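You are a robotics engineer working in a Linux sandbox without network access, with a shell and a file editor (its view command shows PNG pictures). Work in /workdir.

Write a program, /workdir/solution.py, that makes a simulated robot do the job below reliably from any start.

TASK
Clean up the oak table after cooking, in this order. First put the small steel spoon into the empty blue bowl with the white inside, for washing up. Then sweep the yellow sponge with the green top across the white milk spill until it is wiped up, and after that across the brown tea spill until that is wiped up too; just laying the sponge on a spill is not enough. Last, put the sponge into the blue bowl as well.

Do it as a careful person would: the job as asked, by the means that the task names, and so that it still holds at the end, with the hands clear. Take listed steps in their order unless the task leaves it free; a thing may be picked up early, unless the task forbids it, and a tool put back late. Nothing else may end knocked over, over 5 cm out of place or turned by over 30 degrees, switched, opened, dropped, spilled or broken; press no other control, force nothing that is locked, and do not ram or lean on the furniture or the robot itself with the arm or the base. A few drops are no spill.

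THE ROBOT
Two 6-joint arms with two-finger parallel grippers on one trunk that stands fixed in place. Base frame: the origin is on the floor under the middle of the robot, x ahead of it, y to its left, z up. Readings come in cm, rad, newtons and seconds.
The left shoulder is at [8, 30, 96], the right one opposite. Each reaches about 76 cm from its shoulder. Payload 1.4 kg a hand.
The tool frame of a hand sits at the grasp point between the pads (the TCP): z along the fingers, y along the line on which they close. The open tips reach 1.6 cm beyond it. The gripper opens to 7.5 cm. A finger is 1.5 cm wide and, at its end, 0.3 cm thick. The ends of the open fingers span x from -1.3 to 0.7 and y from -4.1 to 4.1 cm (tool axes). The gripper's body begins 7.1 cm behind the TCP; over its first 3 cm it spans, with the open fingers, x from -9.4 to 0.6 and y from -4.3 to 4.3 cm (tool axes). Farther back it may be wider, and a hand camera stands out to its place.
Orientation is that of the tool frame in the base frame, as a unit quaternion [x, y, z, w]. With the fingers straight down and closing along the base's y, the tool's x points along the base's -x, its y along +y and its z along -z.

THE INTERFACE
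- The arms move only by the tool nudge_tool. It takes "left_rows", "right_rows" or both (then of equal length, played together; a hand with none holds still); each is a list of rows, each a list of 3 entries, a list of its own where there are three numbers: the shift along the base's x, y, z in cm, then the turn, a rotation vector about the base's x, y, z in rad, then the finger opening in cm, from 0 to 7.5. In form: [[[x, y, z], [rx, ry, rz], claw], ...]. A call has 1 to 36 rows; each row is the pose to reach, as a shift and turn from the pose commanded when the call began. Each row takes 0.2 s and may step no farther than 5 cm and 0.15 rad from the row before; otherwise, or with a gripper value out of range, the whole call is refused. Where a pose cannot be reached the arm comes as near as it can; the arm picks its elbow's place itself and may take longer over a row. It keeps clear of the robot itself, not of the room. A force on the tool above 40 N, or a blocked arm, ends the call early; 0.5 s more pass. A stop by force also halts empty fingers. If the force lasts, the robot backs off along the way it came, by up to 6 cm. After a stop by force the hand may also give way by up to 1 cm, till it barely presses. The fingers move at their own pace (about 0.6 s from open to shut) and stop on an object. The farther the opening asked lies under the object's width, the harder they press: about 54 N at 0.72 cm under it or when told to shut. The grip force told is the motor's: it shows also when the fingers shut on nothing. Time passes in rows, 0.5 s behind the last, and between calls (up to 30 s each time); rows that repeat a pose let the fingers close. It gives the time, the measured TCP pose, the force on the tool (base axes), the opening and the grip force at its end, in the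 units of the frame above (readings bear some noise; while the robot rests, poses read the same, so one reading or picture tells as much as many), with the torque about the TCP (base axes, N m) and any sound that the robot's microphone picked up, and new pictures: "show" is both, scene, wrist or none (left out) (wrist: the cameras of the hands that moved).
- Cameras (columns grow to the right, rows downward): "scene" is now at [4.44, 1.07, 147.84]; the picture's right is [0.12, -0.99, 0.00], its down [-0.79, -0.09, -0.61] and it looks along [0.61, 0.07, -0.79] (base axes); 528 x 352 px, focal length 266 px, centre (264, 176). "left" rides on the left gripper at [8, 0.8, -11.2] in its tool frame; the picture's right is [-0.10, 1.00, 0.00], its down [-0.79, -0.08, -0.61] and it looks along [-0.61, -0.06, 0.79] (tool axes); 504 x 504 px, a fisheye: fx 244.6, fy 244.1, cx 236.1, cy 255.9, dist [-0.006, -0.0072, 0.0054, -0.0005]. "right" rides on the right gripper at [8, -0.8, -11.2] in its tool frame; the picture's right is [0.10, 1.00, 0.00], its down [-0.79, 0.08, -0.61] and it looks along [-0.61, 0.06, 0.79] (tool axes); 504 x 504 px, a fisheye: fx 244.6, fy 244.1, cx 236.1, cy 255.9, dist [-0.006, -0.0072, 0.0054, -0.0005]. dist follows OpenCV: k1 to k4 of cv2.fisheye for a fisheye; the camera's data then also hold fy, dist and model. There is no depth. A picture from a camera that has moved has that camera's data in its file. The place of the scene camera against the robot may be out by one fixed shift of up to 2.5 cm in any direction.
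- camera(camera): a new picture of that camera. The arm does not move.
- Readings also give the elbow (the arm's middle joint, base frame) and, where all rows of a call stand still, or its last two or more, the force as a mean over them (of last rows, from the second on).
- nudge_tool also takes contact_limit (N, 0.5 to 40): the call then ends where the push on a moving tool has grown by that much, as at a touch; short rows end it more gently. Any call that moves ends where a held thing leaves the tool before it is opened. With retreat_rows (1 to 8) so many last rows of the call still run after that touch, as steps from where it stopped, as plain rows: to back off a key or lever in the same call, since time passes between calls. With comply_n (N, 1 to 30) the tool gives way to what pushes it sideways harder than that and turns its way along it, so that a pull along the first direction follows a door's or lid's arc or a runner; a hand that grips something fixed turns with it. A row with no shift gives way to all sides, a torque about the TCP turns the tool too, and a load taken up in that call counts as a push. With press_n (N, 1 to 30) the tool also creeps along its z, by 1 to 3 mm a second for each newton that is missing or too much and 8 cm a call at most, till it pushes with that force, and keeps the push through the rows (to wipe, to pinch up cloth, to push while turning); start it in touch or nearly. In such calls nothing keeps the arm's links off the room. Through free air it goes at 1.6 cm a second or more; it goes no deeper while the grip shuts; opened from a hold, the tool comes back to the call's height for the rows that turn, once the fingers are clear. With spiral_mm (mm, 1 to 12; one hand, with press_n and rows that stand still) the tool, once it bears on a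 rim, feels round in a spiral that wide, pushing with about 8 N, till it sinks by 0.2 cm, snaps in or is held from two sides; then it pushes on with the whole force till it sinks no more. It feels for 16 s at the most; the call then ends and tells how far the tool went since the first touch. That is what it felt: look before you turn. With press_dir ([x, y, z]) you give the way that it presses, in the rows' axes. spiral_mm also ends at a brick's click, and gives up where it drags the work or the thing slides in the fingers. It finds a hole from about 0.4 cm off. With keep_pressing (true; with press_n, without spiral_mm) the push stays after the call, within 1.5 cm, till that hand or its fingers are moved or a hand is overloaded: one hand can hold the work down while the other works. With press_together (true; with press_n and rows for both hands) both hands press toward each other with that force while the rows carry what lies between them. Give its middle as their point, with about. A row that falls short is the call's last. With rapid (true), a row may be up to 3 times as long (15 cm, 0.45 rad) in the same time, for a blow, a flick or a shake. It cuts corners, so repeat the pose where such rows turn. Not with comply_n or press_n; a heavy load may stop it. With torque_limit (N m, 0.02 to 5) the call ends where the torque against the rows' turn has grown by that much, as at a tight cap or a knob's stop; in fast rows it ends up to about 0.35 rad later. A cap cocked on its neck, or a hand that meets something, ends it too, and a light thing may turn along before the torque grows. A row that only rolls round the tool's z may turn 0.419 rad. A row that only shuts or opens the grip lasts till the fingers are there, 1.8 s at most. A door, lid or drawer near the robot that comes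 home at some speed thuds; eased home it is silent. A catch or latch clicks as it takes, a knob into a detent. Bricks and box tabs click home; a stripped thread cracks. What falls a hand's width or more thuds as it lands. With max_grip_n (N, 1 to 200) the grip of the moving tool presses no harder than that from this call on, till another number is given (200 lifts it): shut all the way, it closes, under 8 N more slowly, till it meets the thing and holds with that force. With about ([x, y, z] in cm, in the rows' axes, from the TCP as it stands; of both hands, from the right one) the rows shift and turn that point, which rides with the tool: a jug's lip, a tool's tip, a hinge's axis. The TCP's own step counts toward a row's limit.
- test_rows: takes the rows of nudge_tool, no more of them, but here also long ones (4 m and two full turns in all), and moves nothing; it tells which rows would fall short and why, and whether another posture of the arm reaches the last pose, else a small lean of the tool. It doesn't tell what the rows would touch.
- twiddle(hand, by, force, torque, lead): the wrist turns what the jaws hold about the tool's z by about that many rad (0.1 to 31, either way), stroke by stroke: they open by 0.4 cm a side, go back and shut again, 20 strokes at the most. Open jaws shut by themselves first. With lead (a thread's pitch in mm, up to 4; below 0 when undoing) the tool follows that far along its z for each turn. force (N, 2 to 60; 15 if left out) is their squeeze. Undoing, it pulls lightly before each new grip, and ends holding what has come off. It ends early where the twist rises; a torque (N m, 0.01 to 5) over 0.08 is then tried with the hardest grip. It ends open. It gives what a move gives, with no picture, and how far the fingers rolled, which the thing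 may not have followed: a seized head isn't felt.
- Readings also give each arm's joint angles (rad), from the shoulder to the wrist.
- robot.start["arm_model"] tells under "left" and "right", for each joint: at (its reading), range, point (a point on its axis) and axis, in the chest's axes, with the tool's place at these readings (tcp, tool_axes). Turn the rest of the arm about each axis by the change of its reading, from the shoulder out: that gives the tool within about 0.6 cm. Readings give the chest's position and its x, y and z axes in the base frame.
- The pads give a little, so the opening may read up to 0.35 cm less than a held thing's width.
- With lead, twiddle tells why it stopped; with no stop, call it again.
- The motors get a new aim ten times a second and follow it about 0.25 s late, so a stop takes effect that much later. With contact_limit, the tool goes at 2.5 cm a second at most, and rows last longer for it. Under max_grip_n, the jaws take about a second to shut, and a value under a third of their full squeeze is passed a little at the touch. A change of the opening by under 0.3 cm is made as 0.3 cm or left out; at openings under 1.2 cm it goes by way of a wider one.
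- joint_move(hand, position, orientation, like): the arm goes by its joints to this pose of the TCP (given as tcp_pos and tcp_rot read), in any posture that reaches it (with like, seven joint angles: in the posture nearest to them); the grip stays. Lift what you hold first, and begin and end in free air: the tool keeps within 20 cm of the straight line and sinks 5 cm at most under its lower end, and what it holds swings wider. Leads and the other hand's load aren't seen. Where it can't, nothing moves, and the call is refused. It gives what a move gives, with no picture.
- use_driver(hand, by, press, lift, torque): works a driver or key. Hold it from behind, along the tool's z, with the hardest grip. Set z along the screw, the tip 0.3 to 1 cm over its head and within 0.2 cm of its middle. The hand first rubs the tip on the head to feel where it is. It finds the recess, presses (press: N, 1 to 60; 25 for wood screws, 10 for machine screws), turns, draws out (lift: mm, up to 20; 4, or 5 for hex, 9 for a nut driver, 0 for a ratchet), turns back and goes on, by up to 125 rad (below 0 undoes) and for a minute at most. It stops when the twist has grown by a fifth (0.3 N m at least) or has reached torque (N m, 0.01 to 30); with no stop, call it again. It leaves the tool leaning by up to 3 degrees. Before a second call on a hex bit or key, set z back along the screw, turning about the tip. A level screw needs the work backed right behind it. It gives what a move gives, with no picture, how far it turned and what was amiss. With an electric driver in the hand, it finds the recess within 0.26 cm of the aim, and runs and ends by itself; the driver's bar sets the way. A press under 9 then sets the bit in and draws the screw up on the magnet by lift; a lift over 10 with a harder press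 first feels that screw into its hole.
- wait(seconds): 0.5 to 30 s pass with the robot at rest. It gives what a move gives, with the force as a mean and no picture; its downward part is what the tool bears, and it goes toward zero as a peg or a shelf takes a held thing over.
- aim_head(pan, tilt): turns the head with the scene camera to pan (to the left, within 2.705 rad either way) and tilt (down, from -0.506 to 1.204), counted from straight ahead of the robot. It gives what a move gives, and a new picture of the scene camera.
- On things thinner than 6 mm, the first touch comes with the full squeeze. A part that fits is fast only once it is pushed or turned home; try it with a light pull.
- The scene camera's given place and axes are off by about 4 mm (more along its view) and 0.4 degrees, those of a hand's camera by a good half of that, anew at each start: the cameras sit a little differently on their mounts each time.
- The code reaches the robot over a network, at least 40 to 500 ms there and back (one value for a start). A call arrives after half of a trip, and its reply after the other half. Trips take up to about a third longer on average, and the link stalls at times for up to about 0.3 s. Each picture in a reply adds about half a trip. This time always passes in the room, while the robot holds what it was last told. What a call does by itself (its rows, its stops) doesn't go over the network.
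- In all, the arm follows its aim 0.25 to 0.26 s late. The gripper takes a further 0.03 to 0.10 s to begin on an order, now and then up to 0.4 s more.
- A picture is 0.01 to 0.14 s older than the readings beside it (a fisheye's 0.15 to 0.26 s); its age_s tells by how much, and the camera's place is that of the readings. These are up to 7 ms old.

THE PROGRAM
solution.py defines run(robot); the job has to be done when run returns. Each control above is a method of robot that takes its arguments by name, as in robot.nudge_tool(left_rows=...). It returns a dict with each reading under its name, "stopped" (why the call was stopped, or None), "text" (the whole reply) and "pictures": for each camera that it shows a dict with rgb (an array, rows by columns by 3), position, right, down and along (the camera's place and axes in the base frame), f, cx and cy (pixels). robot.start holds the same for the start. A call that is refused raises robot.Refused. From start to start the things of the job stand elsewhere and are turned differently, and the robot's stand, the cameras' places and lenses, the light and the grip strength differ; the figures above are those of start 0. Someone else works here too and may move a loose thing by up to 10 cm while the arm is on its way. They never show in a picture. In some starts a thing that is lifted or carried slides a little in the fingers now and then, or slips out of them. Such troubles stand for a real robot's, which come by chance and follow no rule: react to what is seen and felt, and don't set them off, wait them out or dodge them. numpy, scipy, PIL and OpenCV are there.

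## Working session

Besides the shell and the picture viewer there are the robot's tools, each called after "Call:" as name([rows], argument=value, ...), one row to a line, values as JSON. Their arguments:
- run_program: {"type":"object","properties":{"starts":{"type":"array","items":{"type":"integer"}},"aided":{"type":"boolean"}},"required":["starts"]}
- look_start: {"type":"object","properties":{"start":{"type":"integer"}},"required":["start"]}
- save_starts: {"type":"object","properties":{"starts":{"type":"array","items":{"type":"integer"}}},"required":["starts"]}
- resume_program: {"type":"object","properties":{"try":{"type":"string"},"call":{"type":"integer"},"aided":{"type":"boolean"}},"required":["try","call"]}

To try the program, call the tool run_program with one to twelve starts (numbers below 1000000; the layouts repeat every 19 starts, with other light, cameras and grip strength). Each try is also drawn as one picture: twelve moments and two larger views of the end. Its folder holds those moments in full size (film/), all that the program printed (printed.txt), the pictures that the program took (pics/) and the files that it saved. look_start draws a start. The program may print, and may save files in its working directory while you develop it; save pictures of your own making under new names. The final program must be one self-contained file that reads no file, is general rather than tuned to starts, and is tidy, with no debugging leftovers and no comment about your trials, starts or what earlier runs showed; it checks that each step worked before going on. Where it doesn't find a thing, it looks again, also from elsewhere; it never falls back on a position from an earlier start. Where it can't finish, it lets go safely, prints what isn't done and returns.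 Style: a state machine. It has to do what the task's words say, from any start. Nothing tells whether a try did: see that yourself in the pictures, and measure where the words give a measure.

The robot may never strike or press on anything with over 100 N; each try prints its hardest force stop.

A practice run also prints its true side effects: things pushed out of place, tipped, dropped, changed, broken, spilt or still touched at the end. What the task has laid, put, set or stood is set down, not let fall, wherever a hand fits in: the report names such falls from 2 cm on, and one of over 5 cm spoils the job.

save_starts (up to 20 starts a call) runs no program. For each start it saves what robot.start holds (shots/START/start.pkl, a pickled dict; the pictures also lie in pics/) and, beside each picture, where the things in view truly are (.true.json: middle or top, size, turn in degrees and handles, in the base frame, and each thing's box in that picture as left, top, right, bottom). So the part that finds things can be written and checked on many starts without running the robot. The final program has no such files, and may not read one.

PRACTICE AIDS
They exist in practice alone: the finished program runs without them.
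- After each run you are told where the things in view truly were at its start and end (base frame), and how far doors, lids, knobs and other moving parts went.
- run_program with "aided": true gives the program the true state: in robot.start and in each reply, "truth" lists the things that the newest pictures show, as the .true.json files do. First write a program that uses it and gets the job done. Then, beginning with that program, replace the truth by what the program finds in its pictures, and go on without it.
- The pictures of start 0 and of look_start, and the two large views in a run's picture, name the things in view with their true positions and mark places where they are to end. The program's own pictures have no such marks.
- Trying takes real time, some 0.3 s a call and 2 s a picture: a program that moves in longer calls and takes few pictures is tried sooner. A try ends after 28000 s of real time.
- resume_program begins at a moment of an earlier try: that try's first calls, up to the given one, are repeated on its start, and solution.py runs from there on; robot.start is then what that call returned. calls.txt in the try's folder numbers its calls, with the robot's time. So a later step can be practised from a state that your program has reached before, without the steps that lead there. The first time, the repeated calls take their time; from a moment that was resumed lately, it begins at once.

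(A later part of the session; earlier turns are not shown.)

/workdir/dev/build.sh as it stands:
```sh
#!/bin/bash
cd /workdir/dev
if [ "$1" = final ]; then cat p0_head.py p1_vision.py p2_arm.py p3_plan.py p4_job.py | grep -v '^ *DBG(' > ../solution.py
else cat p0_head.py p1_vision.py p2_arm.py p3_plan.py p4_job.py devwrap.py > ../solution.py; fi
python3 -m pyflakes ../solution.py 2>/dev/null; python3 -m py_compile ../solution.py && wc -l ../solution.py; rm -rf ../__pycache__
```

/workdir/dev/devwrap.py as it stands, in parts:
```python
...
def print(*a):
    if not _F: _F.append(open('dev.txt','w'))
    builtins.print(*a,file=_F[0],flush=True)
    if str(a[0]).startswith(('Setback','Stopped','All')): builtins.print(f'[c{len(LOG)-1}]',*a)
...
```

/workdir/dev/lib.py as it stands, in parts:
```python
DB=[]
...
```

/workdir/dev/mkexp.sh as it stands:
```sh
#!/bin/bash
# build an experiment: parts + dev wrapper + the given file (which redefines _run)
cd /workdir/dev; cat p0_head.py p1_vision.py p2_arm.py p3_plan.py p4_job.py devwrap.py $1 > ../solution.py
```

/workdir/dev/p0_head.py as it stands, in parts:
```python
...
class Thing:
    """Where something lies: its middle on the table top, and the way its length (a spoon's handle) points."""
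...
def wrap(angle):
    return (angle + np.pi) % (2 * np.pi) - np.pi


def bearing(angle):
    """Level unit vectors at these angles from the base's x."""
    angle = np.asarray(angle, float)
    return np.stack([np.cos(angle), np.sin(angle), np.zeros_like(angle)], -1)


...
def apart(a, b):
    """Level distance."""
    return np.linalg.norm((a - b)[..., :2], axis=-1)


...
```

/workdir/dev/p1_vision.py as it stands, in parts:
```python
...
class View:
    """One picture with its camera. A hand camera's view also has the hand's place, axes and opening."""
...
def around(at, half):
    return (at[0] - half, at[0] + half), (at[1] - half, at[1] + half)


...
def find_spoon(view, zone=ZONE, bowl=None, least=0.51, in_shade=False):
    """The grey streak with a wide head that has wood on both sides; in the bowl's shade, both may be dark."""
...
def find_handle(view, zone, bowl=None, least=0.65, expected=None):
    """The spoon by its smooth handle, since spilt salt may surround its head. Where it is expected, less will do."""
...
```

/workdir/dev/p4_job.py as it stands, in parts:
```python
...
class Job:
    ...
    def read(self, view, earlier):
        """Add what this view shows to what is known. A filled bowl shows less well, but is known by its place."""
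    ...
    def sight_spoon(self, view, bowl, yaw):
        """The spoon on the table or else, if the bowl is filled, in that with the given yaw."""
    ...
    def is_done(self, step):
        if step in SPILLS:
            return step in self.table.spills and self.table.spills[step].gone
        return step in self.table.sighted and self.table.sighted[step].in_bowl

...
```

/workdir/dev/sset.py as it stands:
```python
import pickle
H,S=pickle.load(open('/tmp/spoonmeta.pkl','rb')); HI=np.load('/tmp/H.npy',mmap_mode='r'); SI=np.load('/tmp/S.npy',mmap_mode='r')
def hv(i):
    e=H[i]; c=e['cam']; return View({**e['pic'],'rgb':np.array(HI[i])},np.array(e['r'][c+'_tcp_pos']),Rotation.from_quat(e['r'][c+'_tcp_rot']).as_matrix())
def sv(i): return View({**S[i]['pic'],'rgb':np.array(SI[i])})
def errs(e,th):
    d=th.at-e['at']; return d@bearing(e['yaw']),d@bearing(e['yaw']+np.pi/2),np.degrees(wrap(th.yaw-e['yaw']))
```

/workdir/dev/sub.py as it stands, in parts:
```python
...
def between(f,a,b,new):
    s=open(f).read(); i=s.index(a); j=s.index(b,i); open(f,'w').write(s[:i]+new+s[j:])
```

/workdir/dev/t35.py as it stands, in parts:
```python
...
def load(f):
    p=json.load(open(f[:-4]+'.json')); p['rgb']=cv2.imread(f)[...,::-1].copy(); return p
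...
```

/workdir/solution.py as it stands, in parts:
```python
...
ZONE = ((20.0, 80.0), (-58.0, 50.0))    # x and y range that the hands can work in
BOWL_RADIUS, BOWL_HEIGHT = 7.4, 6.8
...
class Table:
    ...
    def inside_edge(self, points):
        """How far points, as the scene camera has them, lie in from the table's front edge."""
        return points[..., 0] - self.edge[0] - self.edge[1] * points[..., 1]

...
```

```bash
cd /workdir/dev; cat p3_plan.py; cat devwrap.py; cat x3.py; cat t86.py; cat t93.py t94.py
```

```text
# ---------------------------------------------------------------- what is known, and plans

class Table:
    """What is known of the table. The scene camera's sights are corrected by how the hand cameras' differ."""

    def __init__(self):
        self.sighted = {}           # things by name, as the last survey saw them
        self.close = {}             # things that a hand camera has seen since
        self.spills = {}
        self.offsets = {}           # by the place that was sighted
        self.top = self.edge = None
        self.empty_bowl = None      # its shades, before anything was lifted
        self.filled = False         # whether they have changed

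    @property
    def drift(self):
        return np.median(list(self.offsets.values()), axis=0) if self.offsets else np.zeros(3)

    def place(self, name):
        if name in self.close:
            return self.close[name]
        return replace(self.sighted[name], at=self.sighted[name].at + self.drift)

    def calibrate(self, name):
        offset = self.close[name].at - self.sighted[name].at
        if apart(offset, 0) < 4:
            self.offsets[tuple(self.sighted[name].at)] = offset

    def lies_out(self, name):
        return name in self.sighted and not self.sighted[name].in_bowl

    def obstacles(self, *left_out):
        """Upright cylinders (middle, radius, height) for the things that a hand must not meet."""
        found = []
        if "bowl" in self.sighted and "bowl" not in left_out:
            bowl = self.place("bowl").at
            found.append((bowl, BOWL_RADIUS, BOWL_HEIGHT))
            if "spoon" in self.sighted and not self.lies_out("spoon"):
                found.append((bowl + BOWL_RADIUS * bearing(self.sighted["spoon"].yaw), 2.0, BOWL_HEIGHT + 2))
        if self.lies_out("sponge") and "sponge" not in left_out:
            sponge = self.place("sponge")
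            height = SPONGE_WIDTH if sponge.on_side else SPONGE_HEIGHT
            found += [(sponge.at + end * bearing(sponge.yaw), 3.4, height) for end in (-2, 2)]
        return found

    def inside_edge(self, points):
        """How far points, as the scene camera has them, lie in from the table's front edge."""
        return points[..., 0] - self.edge[0] - self.edge[1] * points[..., 1]

    def free_spots(self, name):
        """Places between the hands for the thing: on bare wood, well in from the edge, hiding no spill."""
        radius = (SPOON_LENGTH if name == "spoon" else SPONGE_LENGTH) / 2 + 2
        bare = self.top.wood() | (apart(self.top.points, self.sighted[name].at) < radius)
        spots = self.top.points[::8, ::8].reshape(-1, 3)
        probes = np.vstack([ring(radius * share, 16) for share in (0.3, 0.65, 1.0)])
        free = self.top.sample(bare, spots[:, None] + probes).mean(1) > 0.9
        free &= self.inside_edge(spots) > radius + 1
        free &= (np.abs(spots[:, 1]) < 27) & (spots[:, 0] < 60)
        for spill in self.spills.values():
            free &= spill.gone | (apart(spots, spill.cells.mean(0) - [3, 0, 0]) > radius + 6)
        return spots[free] + self.drift


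@dataclass
class Plan:
    """The hand poses that do a step with some hold, and how easy they are to reach."""
    ease: float
    poses: np.ndarray


class Planner:
    """Chooses hands, holds and poses. Ease is 1 for what is comfortable, and below 0 for what falls short."""

    YAWS = np.radians(np.arange(0, 360, 10))
    LEANS = np.linspace(0, MAX_LEAN, 10)

    def __init__(self, arms, table):
        self.arms, self.table = arms, table
        self.failed = []            # holds that did not work out on the present step

    def holds(self, name, leans=LEANS):
        """Each hand from either end, at each lean."""
        along = HANDLE if name == "spoon" else 0.0
        return [Hold(name, arm, turn, lean, self.table.place(name).on_side, along)
                for arm in self.arms for turn in (0.0, np.pi) for lean in leans]

    def awkward_holds(self, name):
        """Holds that are good only to fetch a thing that lies badly: askew, or at one end."""
        skews = (0.0, -0.3, 0.3, -0.55, 0.55) if name == "spoon" else (0.0, -0.15, 0.15)
        holds = self.holds(name)
        for hold in self.holds(name, (0.0, 0.3, 0.55, MAX_LEAN, MAX_LEAN + 0.06)):
            holds += [replace(hold, along=end) for end in (OTHER_GRIPS if name == "spoon" else [-np.cos(hold.turn)])]
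        return [replace(hold, skew=skew) for hold in holds for skew in skews]

    def rakes(self):
        """Ways to pull the spoon's handle away from the bowl, if it lies beside that, or nearer, if far off."""
        spoon, bowl = self.table.place("spoon"), self.table.place("bowl")
        beside = apart(spoon.at, bowl.at) < BOWL_RADIUS + 7
        way = spoon.at - bowl.at if beside else bearing(np.pi)
        pull = np.copysign(1.85, way @ bearing(spoon.yaw + np.pi / 2))
        if not beside and (self.table.inside_edge(spoon.at) < 15 or way @ bearing(spoon.yaw + pull) < 0.5):
            return []
        return [Rake("spoon", arm, turn, lean, along=along, pull=pull) for along in (5.0, 3.5, 6.2)
                for arm in self.arms for turn in self.YAWS[::2] for lean in self.LEANS[1::2]]

    def grasp_ease(self, hold, at, yaw):
        poses = hold.grasp(at, yaw)
        ease = hold.arm.ease(poses, self.table.obstacles(hold.name), hand_balls(hold.spread))
        footing = np.maximum(self.table.inside_edge(poses[..., :3] - self.table.drift) - 0.5, 0)
        return np.min([ease, hold.arm.slack(raised(poses, 4)) + 0.2, footing], axis=0)

    def approach_ease(self, hold):
        """The ease of taking the thing up from where it lies, with the way down to it."""
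        thing = self.table.place(hold.name)
        way = hold.arm.within_reach(raised(hold.grasp(thing.at, thing.yaw), np.arange(2, 9, 2)))
        roomy = roominess(way, self.table.obstacles(hold.name), hand_balls(hold.spread)).min()
        return min(roomy, self.grasp_ease(hold, thing.at, thing.yaw))

    def use(self, hold, step):
        return self.wipe(hold, step) if step in SPILLS else self.stow(hold)

    def stow(self, hold):
        """The pose to let go at. The spoon goes in head down, its handle over the rim; the sponge along it."""
        arm, bowl, plans = hold.arm, self.table.place("bowl").at, []
        if hold.name == "spoon":
            steep, shallow = (2.2 - 0.4 * np.cos(hold.turn), 5.6, 0.26, 0.0), (1.6, 6.0, 0.15, 0.6)
            ways = [(hold.poses(bowl + out * bearing(self.YAWS) + height * UP, self.YAWS, -slope), cost)
                    for out, height, slope, cost in (steep, shallow)]
        else:
            askew = 0.4 * np.sin(self.YAWS - self.table.sighted["spoon"].yaw) ** 2
            level, tilted = (3.9, 0.0, 0.0), (4.7, 0.3, 0.8)
            ways = [(hold.poses(bowl + height * UP, self.YAWS, -slope * np.cos(hold.turn)), cost + askew * (1 - cost))
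                    for height, slope, cost in (level, tilted)]
        arrived = arm.hold is not None and apart(arm.pose[:3], bowl) < BOWL_RADIUS
        facing, weight = (arm.pose[3], 0.3) if arrived else (azimuth(bowl - arm.base), 0.05)
        for poses, cost in ways:
            ease = np.min([arm.ease(poses, self.table.obstacles(hold.name), CAMERA_BALLS),
                           arm.slack(raised(poses, 3)) + 0.3, (poses[:, 4] + 0.2) / 0.15], axis=0) * (1 - cost)
            best = (ease - weight * np.abs(wrap(poses[:, 3] - facing))).argmax()
            plans.append(Plan(ease[best], poses[best]))
        return max(plans, key=lambda plan: plan.ease)

    def wipe(self, hold, name):
        """The two ends of a sideways stroke across the spill, as long as there is room for."""
        arm, table = hold.arm, self.table
        obstacles = table.obstacles("sponge")
        if name == "milk" and "tea" in table.spills:
            obstacles.append((table.spills["tea"].at + table.drift, 5.0, 1.0))
        marks = np.arange(-STROKE, STROKE + 1)
        spots = table.spills[name].at + table.drift + marks[:, None, None] * bearing(self.YAWS + np.pi / 2)
        poses = hold.poses(spots, self.YAWS)
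        lanes = np.array([hold.poses(spots + ahead * bearing(self.YAWS), self.YAWS)
                          for ahead in (min(LANES), max(LANES) + CREEP)])
        roomy = np.minimum(room(lanes, obstacles, hold.balls()).min(0) / 2.5, 1)
        slack = arm.slack(poses) + 0.2
        usable = (roomy > 0.4) & (slack > 0) | (np.abs(marks) <= 2)[:, None]
        before, after = (np.cumprod(half, 0).sum(0) - 1 for half in (usable[STROKE::-1], usable[STROKE:]))
        ease = np.minimum(roomy + 0.3, slack)[STROKE - 2:STROKE + 3].min(0).clip(None, 1)
        ease *= np.sqrt(np.minimum(before, 7) * np.minimum(after, 7)) / 7
        best = (ease + 0.01 * (before + after) + 0.02 * slack[STROKE].clip(None, 3)).argmax()
        return Plan(ease[best], poses[[STROKE - before[best], STROKE + after[best]], best])

    def merit(self, hold, grasp, use):
        failures = sum(other.arm is hold.arm and other.turn == hold.turn and abs(other.lean - hold.lean) < 0.15
                       for other in self.failed)
        return np.minimum(grasp, use) + 0.25 * (grasp + use) - 0.15 * abs(hold.lean - 0.4) - 0.15 * failures ** 2

    def choose(self, name, step):
        """The best hold on the thing, and whether it serves the step or only to lay the thing better."""
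        rated = [(hold, self.approach_ease(hold), self.use(hold, step).ease) for hold in self.holds(name)]
        best_use = max(use for _, _, use in rated)
        if best_use < HOPELESS:
            raise Stuck(f"there is no way to {STEPS[step]} within the arms' reach")
        enough = min(0.45 * best_use, best_use - 0.1)
        serving = [(hold, grasp, use) for hold, grasp, use in rated if grasp > 0.1 and use >= enough]
        if serving:
            return max(serving, key=lambda option: self.merit(*option))[0], True
        if max(grasp for _, grasp, _ in rated) < 0.1:
            holds = self.awkward_holds(name) + (self.rakes() if name == "spoon" else [])
            rated = [(hold, self.approach_ease(hold), 0.0) for hold in holds]
        fetching = [(hold, grasp, 0.4) for hold, grasp, _ in rated if grasp >= HOPELESS]
        if not fetching:
            raise Stuck(f"neither hand can get at the {name}")
        return max(fetching, key=lambda option: self.merit(*option) - option[0].strain)[0], False

    def rest(self, hold, step):
        """Where to lay the held thing down so that it can be taken up well for this step."""
        spots, yaws = self.table.free_spots(hold.name)[:, None], self.YAWS[::2]
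        if not len(spots):
            raise Setback(f"there is no free place for the {hold.name}")
        later = np.full((len(spots), len(yaws)), -1.0)
        for other in self.holds(hold.name):
            use = self.use(other, step).ease
            if use >= HOPELESS:
                later = np.maximum(later, self.merit(other, self.grasp_ease(other, spots, yaws), use))
        poses, now = hold.poses(spots, yaws), self.grasp_ease(replace(hold, skew=0.0), spots, yaws)
        start = hold.arm.pose
        scores = later + 0.6 * now - 10 * (now < 0.2) - 0.01 * apart(poses, start)
        scores -= 0.05 * np.abs(wrap(poses[..., 3] - start[3]))
        scores += 0.025 * np.minimum(apart(spots, self.table.place("bowl").at), 3 * BOWL_RADIUS)
        return poses[np.unravel_index(scores.argmax(), scores.shape)]


# ---- development wrapper
import pickle, traceback
np.set_printoptions(suppress=True, precision=2, linewidth=200)
import builtins
_F=[]
def print(*a):
    if not _F: _F.append(open('dev.txt','w'))
    builtins.print(*a,file=_F[0],flush=True)
    if str(a[0]).startswith(('Setback','Stopped','All')): builtins.print(f'[c{len(LOG)-1}]',*a)
LOG=[]; TRUTH={}; NOW=['start']
TN={'spoon':'steel spice spoon','sponge':'sponge','bowl':'cereal bowl'}
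def DBG(*a): print('  #',*[np.round(x,2) if not isinstance(x,str) and x is not None else x for x in a])
def _note(tag,r):
    LOG.append((tag,r))
    for t in r.get('truth') or []: TRUTH[t['name']]=t
_call=Link.call
def call(self,control,**k):
    r=_call(self,control,**k); _note(NOW[0],r)
    for side in('left','right'):
        rows=k.get(side+'_rows')
        if rows:
            a=Arm(self,side); p=a.pose
            print(f"    c{len(LOG)-1} t{r['time_s']} {side[0]} n{len(rows)}{' P' if 'press_n' in k else ''} d{np.round(rows[-1][0],1)} -> {p[:3]} h{np.degrees(p[3]):.0f} l{np.degrees(p[4]):.0f} F{r[side+'_ft_force']} j{r[side+'_joint angles'][3]:.2f} op{r[side+'_opening']} g{r[side+'_finger_force']}",r['stopped'] or '',[q for q in r if 'reach' in q or 'sound' in q or 'hear' in q] or '')
    return r
Link.call=call
def _truth(name,at):
    t=TRUTH.get(TN[name]); return '' if t is None else f"err {at[:2]-t['centre'][:2]} z{t['centre'][2]}"
def _state(n):
    f=getattr(Job,n)
    def g(self):
        NOW[0]=n; print('STATE',n,'call',len(LOG)-1,self.purpose); s=f(self)
        if n=='survey':
            for k,t in self.table.sighted.items(): print('  seen',k,t.at[:2],f'{np.degrees(t.yaw):.0f}','side'*t.on_side,'in'*t.in_bowl,_truth(k,t.at))
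            print('  spills',{k:v.at[:2] for k,v in self.table.spills.items()},'left',{k:np.round(v.left,2).tolist() for k,v in self.table.spills.items()},'drift',self.table.drift[:2])
            if s is State.PICK: h=self.hold; print('  hold',h.name,h.arm.side,f'turn {h.turn:.1f} lean {np.degrees(h.lean):.0f} along {h.along} skew {h.skew} {type(h).__name__}',self.serves)
        return s
    setattr(Job,n,g)
for n in('survey','pick','grip','rake','over_bowl','stow','wipe','set_down','recover'): _state(n)
_look=Job.look_at
def look_at(self,arm,name):
    m=_look(self,arm,name); print(f'  look c{len(LOG)-1}',name,f'moved {m:.1f}',_truth(name,self.table.close[name].at)); return m
Job.look_at=look_at
_run=run
def run(robot):
    _note('start',robot.start)
    try: _run(robot)
    finally: pickle.dump(LOG,open('log.pkl','wb'))


# test harness: let go of the spoon once in its first carry; stop once it is in the bowl
_play=Arm.play; DROP={'left':1}
def play(self,rows,**o):
    if DROP['left'] and self.hold is not None and self.hold.name=='spoon' and NOW[0] in('over_bowl','set_down') and len(rows)>=7 and not o:
        DROP['left']-=1; k=DROP['rng'].integers(1,len(rows)-3)
        rows=[[r[0],r[1],3.0 if k<=i<k+2 else r[2]] for i,r in enumerate(rows)]; rows=rows[:k+2]; rows=rows+[[rows[-1][0],rows[-1][1],0.0]]*min(3,36-len(rows))
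        print('  DROP at row',k,'of',len(rows))
        self.link.call("nudge_tool", **{f"{self.side}_rows": rows})
        self.climb += rows[-1][0][2]; self.hold.last_pose=self.pose; self.hold=None
        raise Setback('the spoon was dropped by the harness')
    return _play(self,rows,**o)
Arm.play=play
_survey=Job.survey
def survey(self):
    s=_survey(self)
    return State.DONE if self.open_steps[:1]!=['spoon'] and not FULL else s
Job.survey=survey
FULL=False
def _run(robot):
    DROP['rng']=np.random.default_rng(int(abs(robot.start['right_tcp_pos'][0]+robot.start['left_tcp_pos'][1])*1000))
    Job(robot).run()
from lib import *
from PIL import Image
import sys
ims=[]
for a in sys.argv[1:]:
    n,c=a.split(':'); L=getlog(n); c=int(c)%len(L); i=[i for i in range(c+1) if (L[i][1].get('pictures') or {})][-1]; r=L[i][1]; cam=list(r['pictures'])[0]; im=r['pictures'][cam]['rgb']
    if cam=='scene':
        t=[x for x in r.get('truth') or [] if x['name']=='cereal bowl']; p=View(r['pictures'][cam]).project(np.array(t[0]['centre'])).astype(int) if t else (320,150)
        im=np.array(Image.fromarray(im).crop((p[0]-90,p[1]-60,p[0]+50,p[1]+80)).resize((420,420),Image.BICUBIC))
    else: im=np.ascontiguousarray(im[:420,30:450])
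    cv2.putText(im,f'{n}:{i}',(5,20),0,0.6,(255,255,0),1); ims.append(im)
while len(ims)%4 and len(ims)>4: ims.append(0*ims[0])
Image.fromarray(np.vstack([np.hstack(ims[k:k+4]) for k in range(0,len(ims),4)])).save('/tmp/a.png')
# add post-drop scene views of runs 054, 055... to a small labelled set
from lib import *
import glob,pickle,sys
out=[]
for d in sorted(glob.glob('/workdir/runs/05[4-9]_*')+glob.glob('/workdir/runs/06*')):
    n=d.split('/')[-1]
    try: L=getlog(n)
    except Exception: continue
    T={}; last=None; dropped=False; seen=0
    for i,(tag,r) in enumerate(L):
        for t in r.get('truth') or []: T[t['name']]=t
        if tag in('over_bowl','set_down','rake') and 'left_tcp_pos' in r: dropped=True; side=[s for s in('left','right') if abs(r[s+'_tcp_pos'][1])<43 or r[s+'_tcp_pos'][0]>32]; last=np.array(r[side[0]+'_tcp_pos']) if side else last
        p=(r.get('pictures') or {}).get('scene')
        if p and dropped and tag=='survey' and 'steel spice spoon' in T and T['steel spice spoon']['centre'][2]<86.5:
            s=T['steel spice spoon']; at=on_table(*s['centre'][:2])
            same=sum(o['run']==n and apart(o['at'],at)<0.5 for o in out)
            if same<5: out.append(dict(run=n,call=i,pic=p,at=at,yaw=np.radians(s['yaw']),bowl=on_table(*T['cereal bowl']['centre'][:2]),last=last))
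for e in out:
    f=find_bowl(View(e['pic']),around(e['bowl'],11)); e['seen_bowl']=f.thing.at
pickle.dump(out,open('/tmp/S2.pkl','wb')); print(len(out))
from lib import *
import pickle
S=pickle.load(open('/tmp/S2.pkl','rb'))
from multiprocessing import Pool
cv2.setNumThreads(1)
def one(i):
    e=S[i]; v=View(e['pic']); o=f"{i} {e['run']}:{e['call']} bowl {apart(e['at'],e['bowl']):.0f} "
    for zone in(ZONE,around(e['at']+e['seen_bowl']-e['bowl'],12)):
        DB.clear(); f=find_handle(v,zone,Thing(e['seen_bowl']),-1); th=f.thing; d=th.at-e['seen_bowl']+e['bowl']-e['at']
        o+=f" | {DB[-1][1]:.2f} {d@bearing(e['yaw']):5.1f} {d@bearing(e['yaw']+np.pi/2):5.1f} {np.degrees(wrap(th.yaw-e['yaw'])):4.0f}"
    return o
print('\n'.join(Pool(2).map(one,range(len(S)))))
```

```bash
cd /workdir/dev; cat t95.py; cat lib.py; ls ../runs | tail -45 | tr '\n' ' '; ls -la /tmp/S2.pkl; df -h /workdir | tail -1
```

```text
from lib import *
import pickle
exec(open('sset.py').read())
S2=pickle.load(open('/tmp/S2.pkl','rb'))
from multiprocessing import Pool
cv2.setNumThreads(1)
def one(i):
    e,v=(S2[i],View(S2[i]['pic'])) if i<len(S2) else (S[i-len(S2)],sv(i-len(S2)))
    off=e['seen_bowl']-e['bowl']; b=Thing(e['seen_bowl'])
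    def er(f):
        if f is None: return 'none'
        a,c,y=errs(e,Thing(f.thing.at-off,f.thing.yaw)); return 'ok' if abs(a)<3.5 and abs(c)<2.5 and abs(y)<14 else f'OFF({a:.0f},{c:.0f},{y:.0f})'
    f=find_handle(v,ZONE,b)
    if f: return None if er(f)=='ok' else f"{i} {e['run']} strict {er(f)}"
    o=f"{i} {e['run']}:{e['call']} bowl {apart(e['at'],e['bowl']):.0f} "
    rng=np.random.default_rng(i)
    for k in range(4):
        x=Thing(e['at']+off+rng.normal(0,3,3)*[1,1,0],e['yaw']+rng.normal(0,.35)); DB.clear()
        f=find_handle(v,around(x.at,20),b,expected=x); o+=f" | {DB[-1][1]:.2f} {er(f)}"
    return o
ids=list(range(len(S2)))+[len(S2)+i for i,e in enumerate(S) if e['run']>='047']
print('\n'.join(x for x in Pool(2).map(one,ids,4) if x)); print(len(ids))
DB=[]
def DBG(*a): DB.append(a)
exec(''.join(open('/workdir/dev/'+f).read() for f in('p0_head.py','p1_vision.py','p2_arm.py','p3_plan.py','p4_job.py')))
np.set_printoptions(suppress=True,precision=2,linewidth=200)
def syaw(g):
    k=np.array(g['corners'])[:,:2]; e=max([k[1]-k[0],k[2]-k[1]],key=np.linalg.norm); return np.arctan2(e[1],e[0])
def hview(r,side): return View(r['pictures'][side],np.array(r[side+'_tcp_pos']),Rotation.from_quat(r[side+'_tcp_rot']).as_matrix())
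def getlog(n):
    import pickle; return pickle.load(open(f'/workdir/runs/{n}/log.pkl','rb'))
052_start226 052_start227 053_start224 054_start209 054_start210 054_start211 054_start213 054_start214 054_start215 054_start216 054_start218 054_start219 054_start220 054_start221 054_start222 055_start211 055_start216 055_start218 055_start223 055_start224 055_start225 055_start226 055_start227 055_start228 055_start229 055_start230 055_start231 056_start223 056_start224 056_start231 056_start232 056_start233 056_start234 056_start235 056_start237 056_start238 056_start239 056_start240 056_start241 057_start223 057_start242 057_start243 057_start244 057_start245 057_start246 -rw-r--r-- 1 agent agent 29585816 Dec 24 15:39 /tmp/S2.pkl
/dev/vda        252G   11G   71G  14% /
```

```bash
cd /workdir/dev; export OMP_NUM_THREADS=1; ./build.sh; time python3 t93.py; python3 - <<'E'
from lib import *
import pickle
S=pickle.load(open('/tmp/S2.pkl','rb'))
seen=set()
for e in S:
    k=(e['run'],tuple(np.round(e['at'])))
    if k in seen: continue
    seen.add(k); print(e['run'],e['call'],'off',round(float(apart(e['at'],e['last'])),1),'bowl',round(float(apart(e['at'],e['bowl'])),1))
E
```

```text
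1615 ../solution.py
89
054_start209 21 off 24.2 bowl 22.4
054_start210 29 off 8.0 bowl 8.1
054_start210 46 off 5.4 bowl 10.2
054_start210 62 off 6.1 bowl 11.8
054_start211 19 off 10.6 bowl 12.7
054_start211 43 off 18.7 bowl 10.7
054_start211 62 off 17.5 bowl 10.1
054_start213 20 off 7.8 bowl 11.3
054_start213 38 off 6.1 bowl 12.6
054_start214 20 off 15.6 bowl 18.8
054_start215 23 off 16.4 bowl 19.0
054_start216 18 off 6.3 bowl 10.0
054_start218 19 off 5.7 bowl 8.7
054_start219 19 off 18.3 bowl 20.7
054_start219 29 off 24.4 bowl 26.9
054_start220 22 off 13.7 bowl 13.4
054_start221 20 off 11.8 bowl 13.2
054_start222 21 off 11.7 bowl 15.7
055_start211 20 off 10.0 bowl 10.4
055_start211 37 off 5.8 bowl 12.7
055_start216 18 off 15.8 bowl 18.2
055_start218 19 off 9.7 bowl 12.8
055_start218 33 off 4.1 bowl 13.8
055_start223 20 off 6.3 bowl 7.4
055_start224 23 off 4.3 bowl 9.8
055_start224 39 off 8.0 bowl 10.3
055_start224 56 off 4.4 bowl 12.6
055_start225 22 off 12.9 bowl 12.4
055_start226 21 off 7.4 bowl 17.3
055_start226 27 off 12.3 bowl 9.5
055_start226 43 off 2.3 bowl 10.7
055_start226 59 off 5.8 bowl 11.0
055_start226 75 off 3.9 bowl 11.6
055_start228 22 off 4.5 bowl 31.4
055_start228 45 off 4.1 bowl 30.4
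055_start230 19 off 20.4 bowl 22.6
055_start231 19 off 16.2 bowl 21.0
056_start223 20 off 10.2 bowl 12.6
056_start224 23 off 3.1 bowl 9.4
056_start224 48 off 4.9 bowl 11.2
056_start231 19 off 3.1 bowl 16.3
056_start231 29 off 7.3 bowl 16.6
056_start231 52 off 2.2 bowl 24.2
056_start232 20 off 2.9 bowl 18.6
056_start232 30 off 6.2 bowl 15.7
056_start232 51 off 1.3 bowl 19.4
056_start233 20 off 3.1 bowl 14.4
056_start234 22 off 6.3 bowl 10.5
056_start235 18 off 2.2 bowl 14.6
056_start237 21 off 4.8 bowl 22.5
056_start238 22 off 2.3 bowl 20.8
056_start239 24 off 6.1 bowl 26.0
056_start240 19 off 3.6 bowl 16.6
056_start241 21 off 3.4 bowl 16.1
057_start223 20 off 6.0 bowl 7.4
057_start242 19 off 2.7 bowl 16.8
057_start243 26 off 3.7 bowl 23.6
057_start244 21 off 2.0 bowl 20.1
057_start245 21 off 10.7 bowl 18.4
057_start245 43 off 3.3 bowl 15.3
057_start245 88 off 1.7 bowl 15.1
057_start246 29 off 3.8 bowl 28.4
057_start246 51 off 4.1 bowl 22.1
real	0m31.271s
user	0m22.384s
sys	0m1.346s
```

```bash
cd /workdir/dev; export OMP_NUM_THREADS=1; cat > t106.py <<'E'
from lib import *
import pickle,sys
from multiprocessing import Pool
cv2.setNumThreads(1)
S=[e for e in pickle.load(open('/tmp/S2.pkl','rb')) if apart(e['at'],e['bowl'])<13.5]
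def one(i):
    e=S[i]; v=View(e['pic']); off=e['seen_bowl']-e['bowl']; b=Thing(e['seen_bowl'])
    def er(f):
        if f is None: return 'none'
        d=f.thing.at-off-e['at']; a,c,y=d@bearing(e['yaw']),d@bearing(e['yaw']+np.pi/2),np.degrees(wrap(f.thing.yaw-e['yaw']))
        return 'ok' if abs(a)<3.5 and abs(c)<2.5 and abs(y)<14 else f'OFF({a:.0f},{c:.0f},{y:.0f})'
    o=f"{i} {e['run']}:{e['call']} bowl {apart(e['at'],e['bowl']):.0f} "
    rng=np.random.default_rng(i); x=Thing(e['at']+off+rng.normal(0,3,3)*[1,1,0],e['yaw']+rng.normal(0,.35)); z=around(x.at,20)
    for name,f in(('strict',lambda:find_handle(v,z,b,-1)),('prior',lambda:find_handle(v,z,b,-1,expected=x)),('plain',lambda:find_spoon(v,z,b,-1)),('shade',lambda:find_spoon(v,z,b,-1,in_shade=True))):
        DB.clear(); r=f(); o+=f" | {name} {DB[-1][1]:.2f} {er(r)}"
    return o
print('\n'.join(Pool(2).map(one,range(len(S)))))
E
time python3 t106.py
```

```text
0 054_start210:29 bowl 8  | strict 0.77 ok | prior 1.07 ok | plain 0.65 ok | shade 0.77 ok
1 054_start210:46 bowl 10  | strict 0.76 ok | prior 0.96 ok | plain 0.64 ok | shade 0.65 ok
2 054_start210:62 bowl 12  | strict 0.79 ok | prior 0.94 ok | plain 0.55 ok | shade 0.55 ok
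3 054_start211:19 bowl 13  | strict 0.86 ok | prior 1.01 ok | plain 0.72 ok | shade 0.72 ok
4 054_start211:43 bowl 11  | strict 0.71 ok | prior 0.96 ok | plain 0.76 ok | shade 0.75 ok
5 054_start211:62 bowl 10  | strict 0.73 ok | prior 0.96 ok | plain 0.78 ok | shade 0.77 ok
6 054_start213:20 bowl 11  | strict 0.73 ok | prior 0.94 ok | plain 0.46 ok | shade 0.46 ok
7 054_start213:38 bowl 13  | strict 0.69 ok | prior 0.96 ok | plain 0.48 ok | shade 0.48 ok
8 054_start216:18 bowl 10  | strict 0.53 OFF(16,-9,26) | prior 0.65 ok | plain 0.52 OFF(3,1,17) | shade 0.57 OFF(3,1,17)
9 054_start218:19 bowl 9  | strict 0.67 ok | prior 0.94 ok | plain 0.51 ok | shade 0.53 ok
10 054_start220:22 bowl 13  | strict 0.71 ok | prior 0.97 ok | plain 0.47 ok | shade 0.47 ok
11 054_start221:20 bowl 13  | strict 0.82 ok | prior 1.06 ok | plain 0.53 ok | shade 0.53 ok
12 055_start211:20 bowl 10  | strict 0.82 ok | prior 1.07 ok | plain 0.56 ok | shade 0.56 ok
13 055_start211:37 bowl 13  | strict 0.82 ok | prior 0.96 ok | plain 0.48 OFF(4,-0,175) | shade 0.48 OFF(4,-0,175)
14 055_start218:19 bowl 13  | strict 0.76 ok | prior 0.89 ok | plain 0.54 OFF(-0,0,-174) | shade 0.54 OFF(-0,0,-174)
15 055_start223:20 bowl 7  | strict 0.55 ok | prior 0.76 ok | plain 0.38 OFF(4,0,-180) | shade 0.46 ok
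16 055_start223:21 bowl 7  | strict 0.55 ok | prior 0.81 ok | plain 0.42 OFF(4,0,179) | shade 0.50 ok
17 055_start223:22 bowl 7  | strict 0.57 ok | prior 0.76 ok | plain 0.39 OFF(5,0,-178) | shade 0.58 ok
18 055_start223:23 bowl 7  | strict 0.53 ok | prior 0.74 ok | plain 0.38 OFF(4,0,179) | shade 0.48 ok
19 055_start223:24 bowl 7  | strict 0.57 ok | prior 0.82 ok | plain 0.42 OFF(2,0,-179) | shade 0.50 ok
20 055_start224:23 bowl 10  | strict 0.75 ok | prior 0.97 ok | plain 0.59 ok | shade 0.59 ok
21 055_start224:39 bowl 10  | strict 0.68 ok | prior 0.80 ok | plain 0.27 OFF(4,1,170) | shade 0.50 OFF(-12,15,-86)
22 055_start224:56 bowl 13  | strict 0.57 ok | prior 0.80 ok | plain 0.45 OFF(5,0,1) | shade 0.45 OFF(5,0,1)
23 055_start224:57 bowl 13  | strict 0.57 ok | prior 0.71 ok | plain 0.45 OFF(-3,0,-180) | shade 0.45 OFF(-3,0,-180)
24 055_start224:58 bowl 13  | strict 0.62 ok | prior 0.88 ok | plain 0.49 OFF(5,1,2) | shade 0.49 OFF(5,1,2)
25 055_start224:59 bowl 13  | strict 0.52 OFF(-17,21,-100) | prior 0.69 ok | plain 0.42 OFF(5,0,1) | shade 0.48 OFF(-16,13,-71)
26 055_start224:60 bowl 13  | strict 0.54 ok | prior 0.60 OFF(2,4,34) | plain 0.47 OFF(-3,0,179) | shade 0.58 OFF(-9,25,-178)
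27 055_start225:22 bowl 12  | strict 0.61 ok | prior 0.82 ok | plain 0.47 ok | shade 0.47 ok
28 055_start225:23 bowl 12  | strict 0.64 ok | prior 0.87 ok | plain 0.45 ok | shade 0.46 ok
29 055_start225:24 bowl 12  | strict 0.74 OFF(-23,9,122) | prior 0.93 ok | plain 0.46 ok | shade 0.47 ok
30 055_start225:25 bowl 12  | strict 0.56 ok | prior 0.81 ok | plain 0.36 OFF(5,-0,15) | shade 0.46 OFF(-3,-23,-143)
31 055_start225:26 bowl 12  | strict 0.61 ok | prior 0.85 ok | plain 0.43 ok | shade 0.45 ok
32 055_start226:27 bowl 10  | strict 0.75 ok | prior 1.00 ok | plain 0.82 ok | shade 0.82 ok
33 055_start226:43 bowl 11  | strict 0.73 ok | prior 1.02 ok | plain 0.79 ok | shade 0.78 ok
34 055_start226:59 bowl 11  | strict 0.72 ok | prior 0.99 ok | plain 0.80 ok | shade 0.79 ok
35 055_start226:75 bowl 12  | strict 0.72 ok | prior 0.95 ok | plain 0.74 ok | shade 0.75 ok
36 056_start223:20 bowl 13  | strict 0.47 OFF(-3,5,141) | prior 0.77 ok | plain 0.44 ok | shade 0.44 ok
37 056_start223:21 bowl 13  | strict 0.50 OFF(-2,4,140) | prior 0.77 ok | plain 0.43 ok | shade 0.38 OFF(-14,17,81)
38 056_start224:23 bowl 9  | strict 0.75 ok | prior 1.00 ok | plain 0.44 OFF(3,1,173) | shade 0.50 OFF(-6,23,172)
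39 056_start224:33 bowl 9  | strict 0.75 ok | prior 1.01 ok | plain 0.45 OFF(3,1,173) | shade 0.47 ok
40 056_start224:48 bowl 11  | strict 0.76 ok | prior 0.99 ok | plain 0.51 ok | shade 0.63 OFF(-13,21,177)
41 056_start234:22 bowl 11  | strict 0.80 ok | prior 1.05 ok | plain 0.57 OFF(4,1,179) | shade 0.57 OFF(4,1,178)
42 057_start223:20 bowl 7  | strict 0.60 OFF(-1,-4,-75) | prior 0.59 OFF(2,-4,20) | plain 0.27 OFF(0,-10,104) | shade 0.43 ok
43 057_start223:21 bowl 7  | strict 0.51 OFF(-1,-6,-72) | prior 0.67 OFF(-0,-3,-33) | plain 0.24 OFF(0,-9,-63) | shade 0.45 ok
44 057_start223:22 bowl 7  | strict 0.58 OFF(-1,-4,-75) | prior 0.61 OFF(-1,-4,-75) | plain 0.28 OFF(-1,-5,8) | shade 0.50 ok
45 057_start223:23 bowl 7  | strict 0.57 OFF(-1,-4,-75) | prior 0.66 OFF(1,-4,20) | plain 0.30 OFF(-4,0,9) | shade 0.43 ok
46 057_start223:24 bowl 7  | strict 0.52 OFF(-1,-6,-72) | prior 0.70 OFF(2,-4,19) | plain 0.27 OFF(-16,-17,-131) | shade 0.48 ok
real	1m17.795s
user	1m56.251s
sys	0m1.023s
```

```bash
cd /workdir/dev; cat sub.py; python3 - <<'E'
exec(open('sub.py').read())
between('p4_job.py','    def sight_spoon(self','    def is_done(self','''    def sight_spoon(self, view, bowl, yaw):
        """The spoon on the table, near where a hand left it, or else in the filled bowl, with the given yaw."""
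        table, left = self.table, self.spoon_left
        if left is None:
            fit = find_spoon(view, ZONE, bowl, 0.63)
            if fit is None or apart(fit.thing.at, bowl.at) < BOWL_RADIUS + 6:
                fit = find_spoon(view, around(bowl.at, 22), bowl, 0.6, in_shade=True) or fit
            return fit and fit.thing
        fit = find_handle(view, around(left.at, 22), bowl, 0.7 if table.filled else 0.65)
        if not fit and not table.filled:
            fit = (find_handle(view, around(left.at, 20), bowl, 0.7, expected=left)
                   or find_spoon(view, around(left.at, 14), bowl, 0.42, in_shade=True))
        if fit and table.inside_edge(fit.thing.at) > -1:
            return fit.thing
        return Thing(bowl.at, yaw, in_bowl=True) if table.filled else None

''')
E
sed -n 108,132p p4_job.py; sed -i 's/^FULL=False/FULL=True/' x3.py; ./mkexp.sh x3.py; python3 -m py_compile ../solution.py
```

```text
def sub(f,*pairs):
    s=open(f).read()
    for a,b in pairs:
        assert s.count(a)==1,(f,s.count(a),a); s=s.replace(a,b)
    open(f,'w').write(s)
def between(f,a,b,new):
    s=open(f).read(); i=s.index(a); j=s.index(b,i); open(f,'w').write(s[:i]+new+s[j:])
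                self.wiped = None
        if "bowl" not in sighted:
            fit = find_bowl(view, ZONE, 0.65) or "bowl" in earlier and find_bowl(view, around(earlier["bowl"].at, 11))
            if not fit:
                return
            sighted["bowl"] = fit.thing
            self.look_into_bowl(view, "spoon" in earlier and earlier["spoon"].in_bowl)
        bowl = sighted["bowl"]
        if "sponge" not in sighted and (fit := find_sponge(view, bowl if "sponge" in self.lifted else None)):
            sighted["sponge"] = fit.thing
        if "spoon" not in sighted and (spoon := self.sight_spoon(view, bowl, earlier.get("spoon", bowl).yaw)):
            sighted["spoon"] = spoon
        if "spoon" in sighted and "sponge" in sighted:
            taken = [(thing.at, 10 if name == "bowl" else 6) for name, thing in sighted.items()]
            for name in self.missing():
                if spill := find_spill(table.top, name, taken) or find_spill(top, name, taken):
                    table.spills[name] = spill
        self.open_steps = [step for step in STEPS if not self.is_done(step)]

    def look_into_bowl(self, view, spoon_expected):
        """Note whether the bowl no longer looks empty. If the spoon went elsewhere, some salt may still be in it."""
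        table, shades = self.table, bowl_shades(view, self.table.sighted["bowl"])
        if not self.lifted:
            table.empty_bowl = shades
        table.filled = np.mean(np.abs(shades - table.empty_bowl) > 0.12) > (0.05 if spoon_expected else 0.11)
```

Call:
run_program(starts=[223,243,245,249,250,251], aided=true)

```text
start 223: the program ran to its end; ended at 403 s after 194 calls; force stops 0; side effects: none; picture: runs/058_start223/film.png
truly, at the start (base frame, cm): steel spice spoon middle [38.2, -5.5, 85.6], turned -146.0 degrees; cereal bowl middle [51.7, -32.5, 88.4], turned 101.0 degrees; sponge middle [39.6, 17.0, 86.6]; salt cup middle [60.6, 40.2, 86.8], turned -90.0 degrees; red chilli powder cup middle [64.0, 33.3, 86.8], turned -90.0 degrees; round steel masala box middle [66.1, 39.3, 86.7], turned -90.0 degrees; turmeric cup middle [64.8, 46.1, 86.8], turned -90.0 degrees; coriander powder cup middle [70.7, 34.6, 86.8], turned -90.0 degrees; dry mango powder cup middle [70.6, 42.0, 86.8], turned -90.0 degrees; wooden tikki presser middle [63.0, -48.5, 90.8], turned -90.0 degrees; long dried red chilli middle [68.9, -26.5, 85.5], turned -90.0 degrees; hob's higher key middle [75.0, 57.5, 90.8], slid to -0.0 (shut 0.0, open 0.2)
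truly, at the end (base frame, cm): steel spice spoon middle [48.9, -32.2, 89.3], turned 179.0 degrees; cereal bowl middle [51.7, -32.5, 88.4], turned 101.0 degrees; sponge middle [52.2, -32.7, 90.2]; salt cup middle [60.6, 40.2, 86.8], turned -90.0 degrees; wooden tikki presser middle [63.0, -48.5, 90.8], turned -90.0 degrees; turmeric cup middle [64.8, 46.1, 86.8], turned -90.0 degrees; red chilli powder cup middle [64.0, 33.3, 86.8], turned -90.0 degrees; round steel masala box middle [66.1, 39.3, 86.7], turned -90.0 degrees
truly, parts that move: hob's higher key slides from 0 (shut) to 2 (open) mm: -0 at the start, -0 to -0 on the way, -0 at the end
[c18] Setback: the spoon was dropped by the harness.
[c50] Setback: the spoon has moved.
[c194] All is done.

start 243: the program ran to its end; ended at 365 s after 178 calls; force stops 0; side effects: none; picture: runs/058_start243/film.png
truly, at the start (base frame, cm): steel spice spoon middle [34.2, -5.9, 85.6], turned -81.0 degrees; cereal bowl middle [59.9, -25.7, 88.4], turned 93.0 degrees; sponge middle [45.7, 21.2, 86.6]; salt cup middle [65.6, 40.2, 86.8], turned -90.0 degrees; red chilli powder cup middle [69.0, 33.3, 86.8], turned -90.0 degrees; round steel masala box middle [71.1, 39.3, 86.7], turned -90.0 degrees; wooden tikki presser middle [68.0, -48.5, 90.8], turned -90.0 degrees; long dried red chilli middle [73.9, -26.5, 85.5], turned -90.0 degrees; turmeric cup middle [69.8, 46.1, 86.8], turned -90.0 degrees; coriander powder cup middle [75.7, 34.6, 86.8], turned -90.0 degrees; dry mango powder cup middle [75.6, 42.0, 86.8], turned -90.0 degrees
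truly, at the end (base frame, cm): steel spice spoon middle [56.4, -26.1, 89.7], turned -167.0 degrees; cereal bowl middle [59.9, -25.7, 88.4], turned 93.0 degrees; sponge middle [60.8, -25.9, 90.7]; salt cup middle [65.6, 40.2, 86.8], turned -90.0 degrees; wooden tikki presser middle [68.0, -48.5, 90.8], turned -90.0 degrees
[c9] Setback: the spoon has moved.
[c28] Setback: the spoon was dropped by the harness.
[c178] All is done.

start 245: the program ran to its end; ended at 434 s after 185 calls; force stops 0; side effects: none; picture: runs/058_start245/film.png
truly, at the start (base frame, cm): steel spice spoon middle [62.1, -11.0, 85.6], turned -2.0 degrees; cereal bowl middle [49.2, -25.5, 88.4], turned -9.0 degrees; sponge middle [40.8, 3.7, 86.6]; salt cup middle [70.6, 40.2, 86.8], turned -90.0 degrees; red chilli powder cup middle [74.0, 33.3, 86.8], turned -90.0 degrees; round steel masala box middle [76.1, 39.3, 86.7], turned -90.0 degrees; turmeric cup middle [74.8, 46.1, 86.8], turned -90.0 degrees; coriander powder cup middle [80.7, 34.6, 86.8], turned -90.0 degrees; dry mango powder cup middle [80.6, 42.0, 86.8], turned -90.0 degrees
truly, at the end (base frame, cm): steel spice spoon middle [52.2, -25.1, 89.6], turned 11.0 degrees; cereal bowl middle [49.2, -25.5, 88.4], turned -8.0 degrees; sponge middle [49.3, -25.5, 90.3]
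[c17] Setback: the spoon was dropped by the harness.
[c185] All is done.

start 249: the program ran to its end; ended at 374 s after 198 calls; force stops 0; side effects: none; picture: runs/058_start249/film.png
truly, at the start (base frame, cm): steel spice spoon middle [42.7, -1.5, 85.6], turned -88.0 degrees; cereal bowl middle [54.5, -30.2, 88.4], turned 159.0 degrees; sponge middle [44.7, 24.4, 86.6]; wooden tikki presser middle [73.0, -43.5, 90.8], turned -90.0 degrees; long dried red chilli middle [78.9, -21.5, 85.5], turned -90.0 degrees; salt cup middle [70.6, 45.2, 86.8], turned -90.0 degrees; red chilli powder cup middle [74.0, 38.3, 86.8], turned -90.0 degrees
truly, at the end (base frame, cm): steel spice spoon middle [54.7, -30.2, 91.9], turned -179.0 degrees; cereal bowl middle [54.7, -30.1, 88.4], turned 158.0 degrees; sponge middle [55.1, -28.3, 93.5]
[c18] Setback: the spoon was dropped by the harness.
[c198] All is done.

start 250: the program ran to its end; ended at 389 s after 196 calls; force stops 0; side effects: none; picture: runs/058_start250/film.png
truly, at the start (base frame, cm): steel spice spoon middle [50.9, -16.4, 85.6], turned -53.0 degrees; cereal bowl middle [51.2, -34.6, 88.4], turned -33.0 degrees; sponge middle [44.0, 5.8, 86.6]; salt cup middle [65.6, 40.2, 86.8], turned -90.0 degrees; red chilli powder cup middle [69.0, 33.3, 86.8], turned -90.0 degrees; round steel masala box middle [71.1, 39.3, 86.7], turned -90.0 degrees; turmeric cup middle [69.8, 46.1, 86.8], turned -90.0 degrees; coriander powder cup middle [75.7, 34.6, 86.8], turned -90.0 degrees; dry mango powder cup middle [75.6, 42.0, 86.8], turned -90.0 degrees; wooden tikki presser middle [68.0, -48.5, 90.8], turned -90.0 degrees; long dried red chilli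 middle [73.9, -26.5, 85.5], turned -90.0 degrees
truly, at the end (base frame, cm): steel spice spoon middle [59.4, -34.6, 89.6], turned 0.0 degrees; cereal bowl middle [56.4, -34.6, 88.4], turned -32.0 degrees; sponge middle [56.5, -34.6, 90.3]; salt cup middle [65.6, 40.2, 86.8], turned -90.0 degrees; wooden tikki presser middle [68.0, -48.5, 90.8], turned -90.0 degrees
[c16] Setback: the spoon was dropped by the harness.
[c196] All is done.

start 251: the program ran to its end; ended at 161 s after 58 calls; force stops 0; side effects: sponge was laid on the spill, not wiped over it; picture: runs/058_start251/film.png
truly, at the start (base frame, cm): steel spice spoon middle [38.1, -3.8, 85.6], turned -100.0 degrees; cereal bowl middle [51.9, -22.2, 88.4], turned -80.0 degrees; sponge middle [43.1, 15.6, 86.6]; salt cup middle [65.6, 45.2, 86.8], turned -90.0 degrees; red chilli powder cup middle [69.0, 38.3, 86.8], turned -90.0 degrees; round steel masala box middle [71.1, 44.3, 86.7], turned -90.0 degrees; turmeric cup middle [69.8, 51.1, 86.8], turned -90.0 degrees; coriander powder cup middle [75.7, 39.6, 86.8], turned -90.0 degrees; wooden tikki presser middle [68.0, -43.5, 90.8], turned -90.0 degrees; dry mango powder cup middle [75.6, 47.0, 86.8], turned -90.0 degrees; long dried red chilli middle [73.9, -21.5, 85.5], turned -90.0 degrees
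truly, at the end (base frame, cm): steel spice spoon middle [46.0, -12.9, 85.7], turned 175.0 degrees; cereal bowl middle [51.9, -22.2, 88.4], turned -80.0 degrees; sponge middle [43.1, 15.6, 86.6]; salt cup middle [65.6, 45.2, 86.8], turned -90.0 degrees; wooden tikki presser middle [68.0, -43.5, 90.8], turned -90.0 degrees; red chilli powder cup middle [69.0, 38.3, 86.8], turned -90.0 degrees
[c17] Setback: the spoon was dropped by the harness.
[c46] Setback: the right hand does not see the spoon.
[c53] Setback: the right hand does not see the spoon.
[c58] Stopped, since neither hand can get at the spoon. Not done: put the spoon into the bowl; wipe up the milk; wipe up the tea; put the sponge into the bowl.
```

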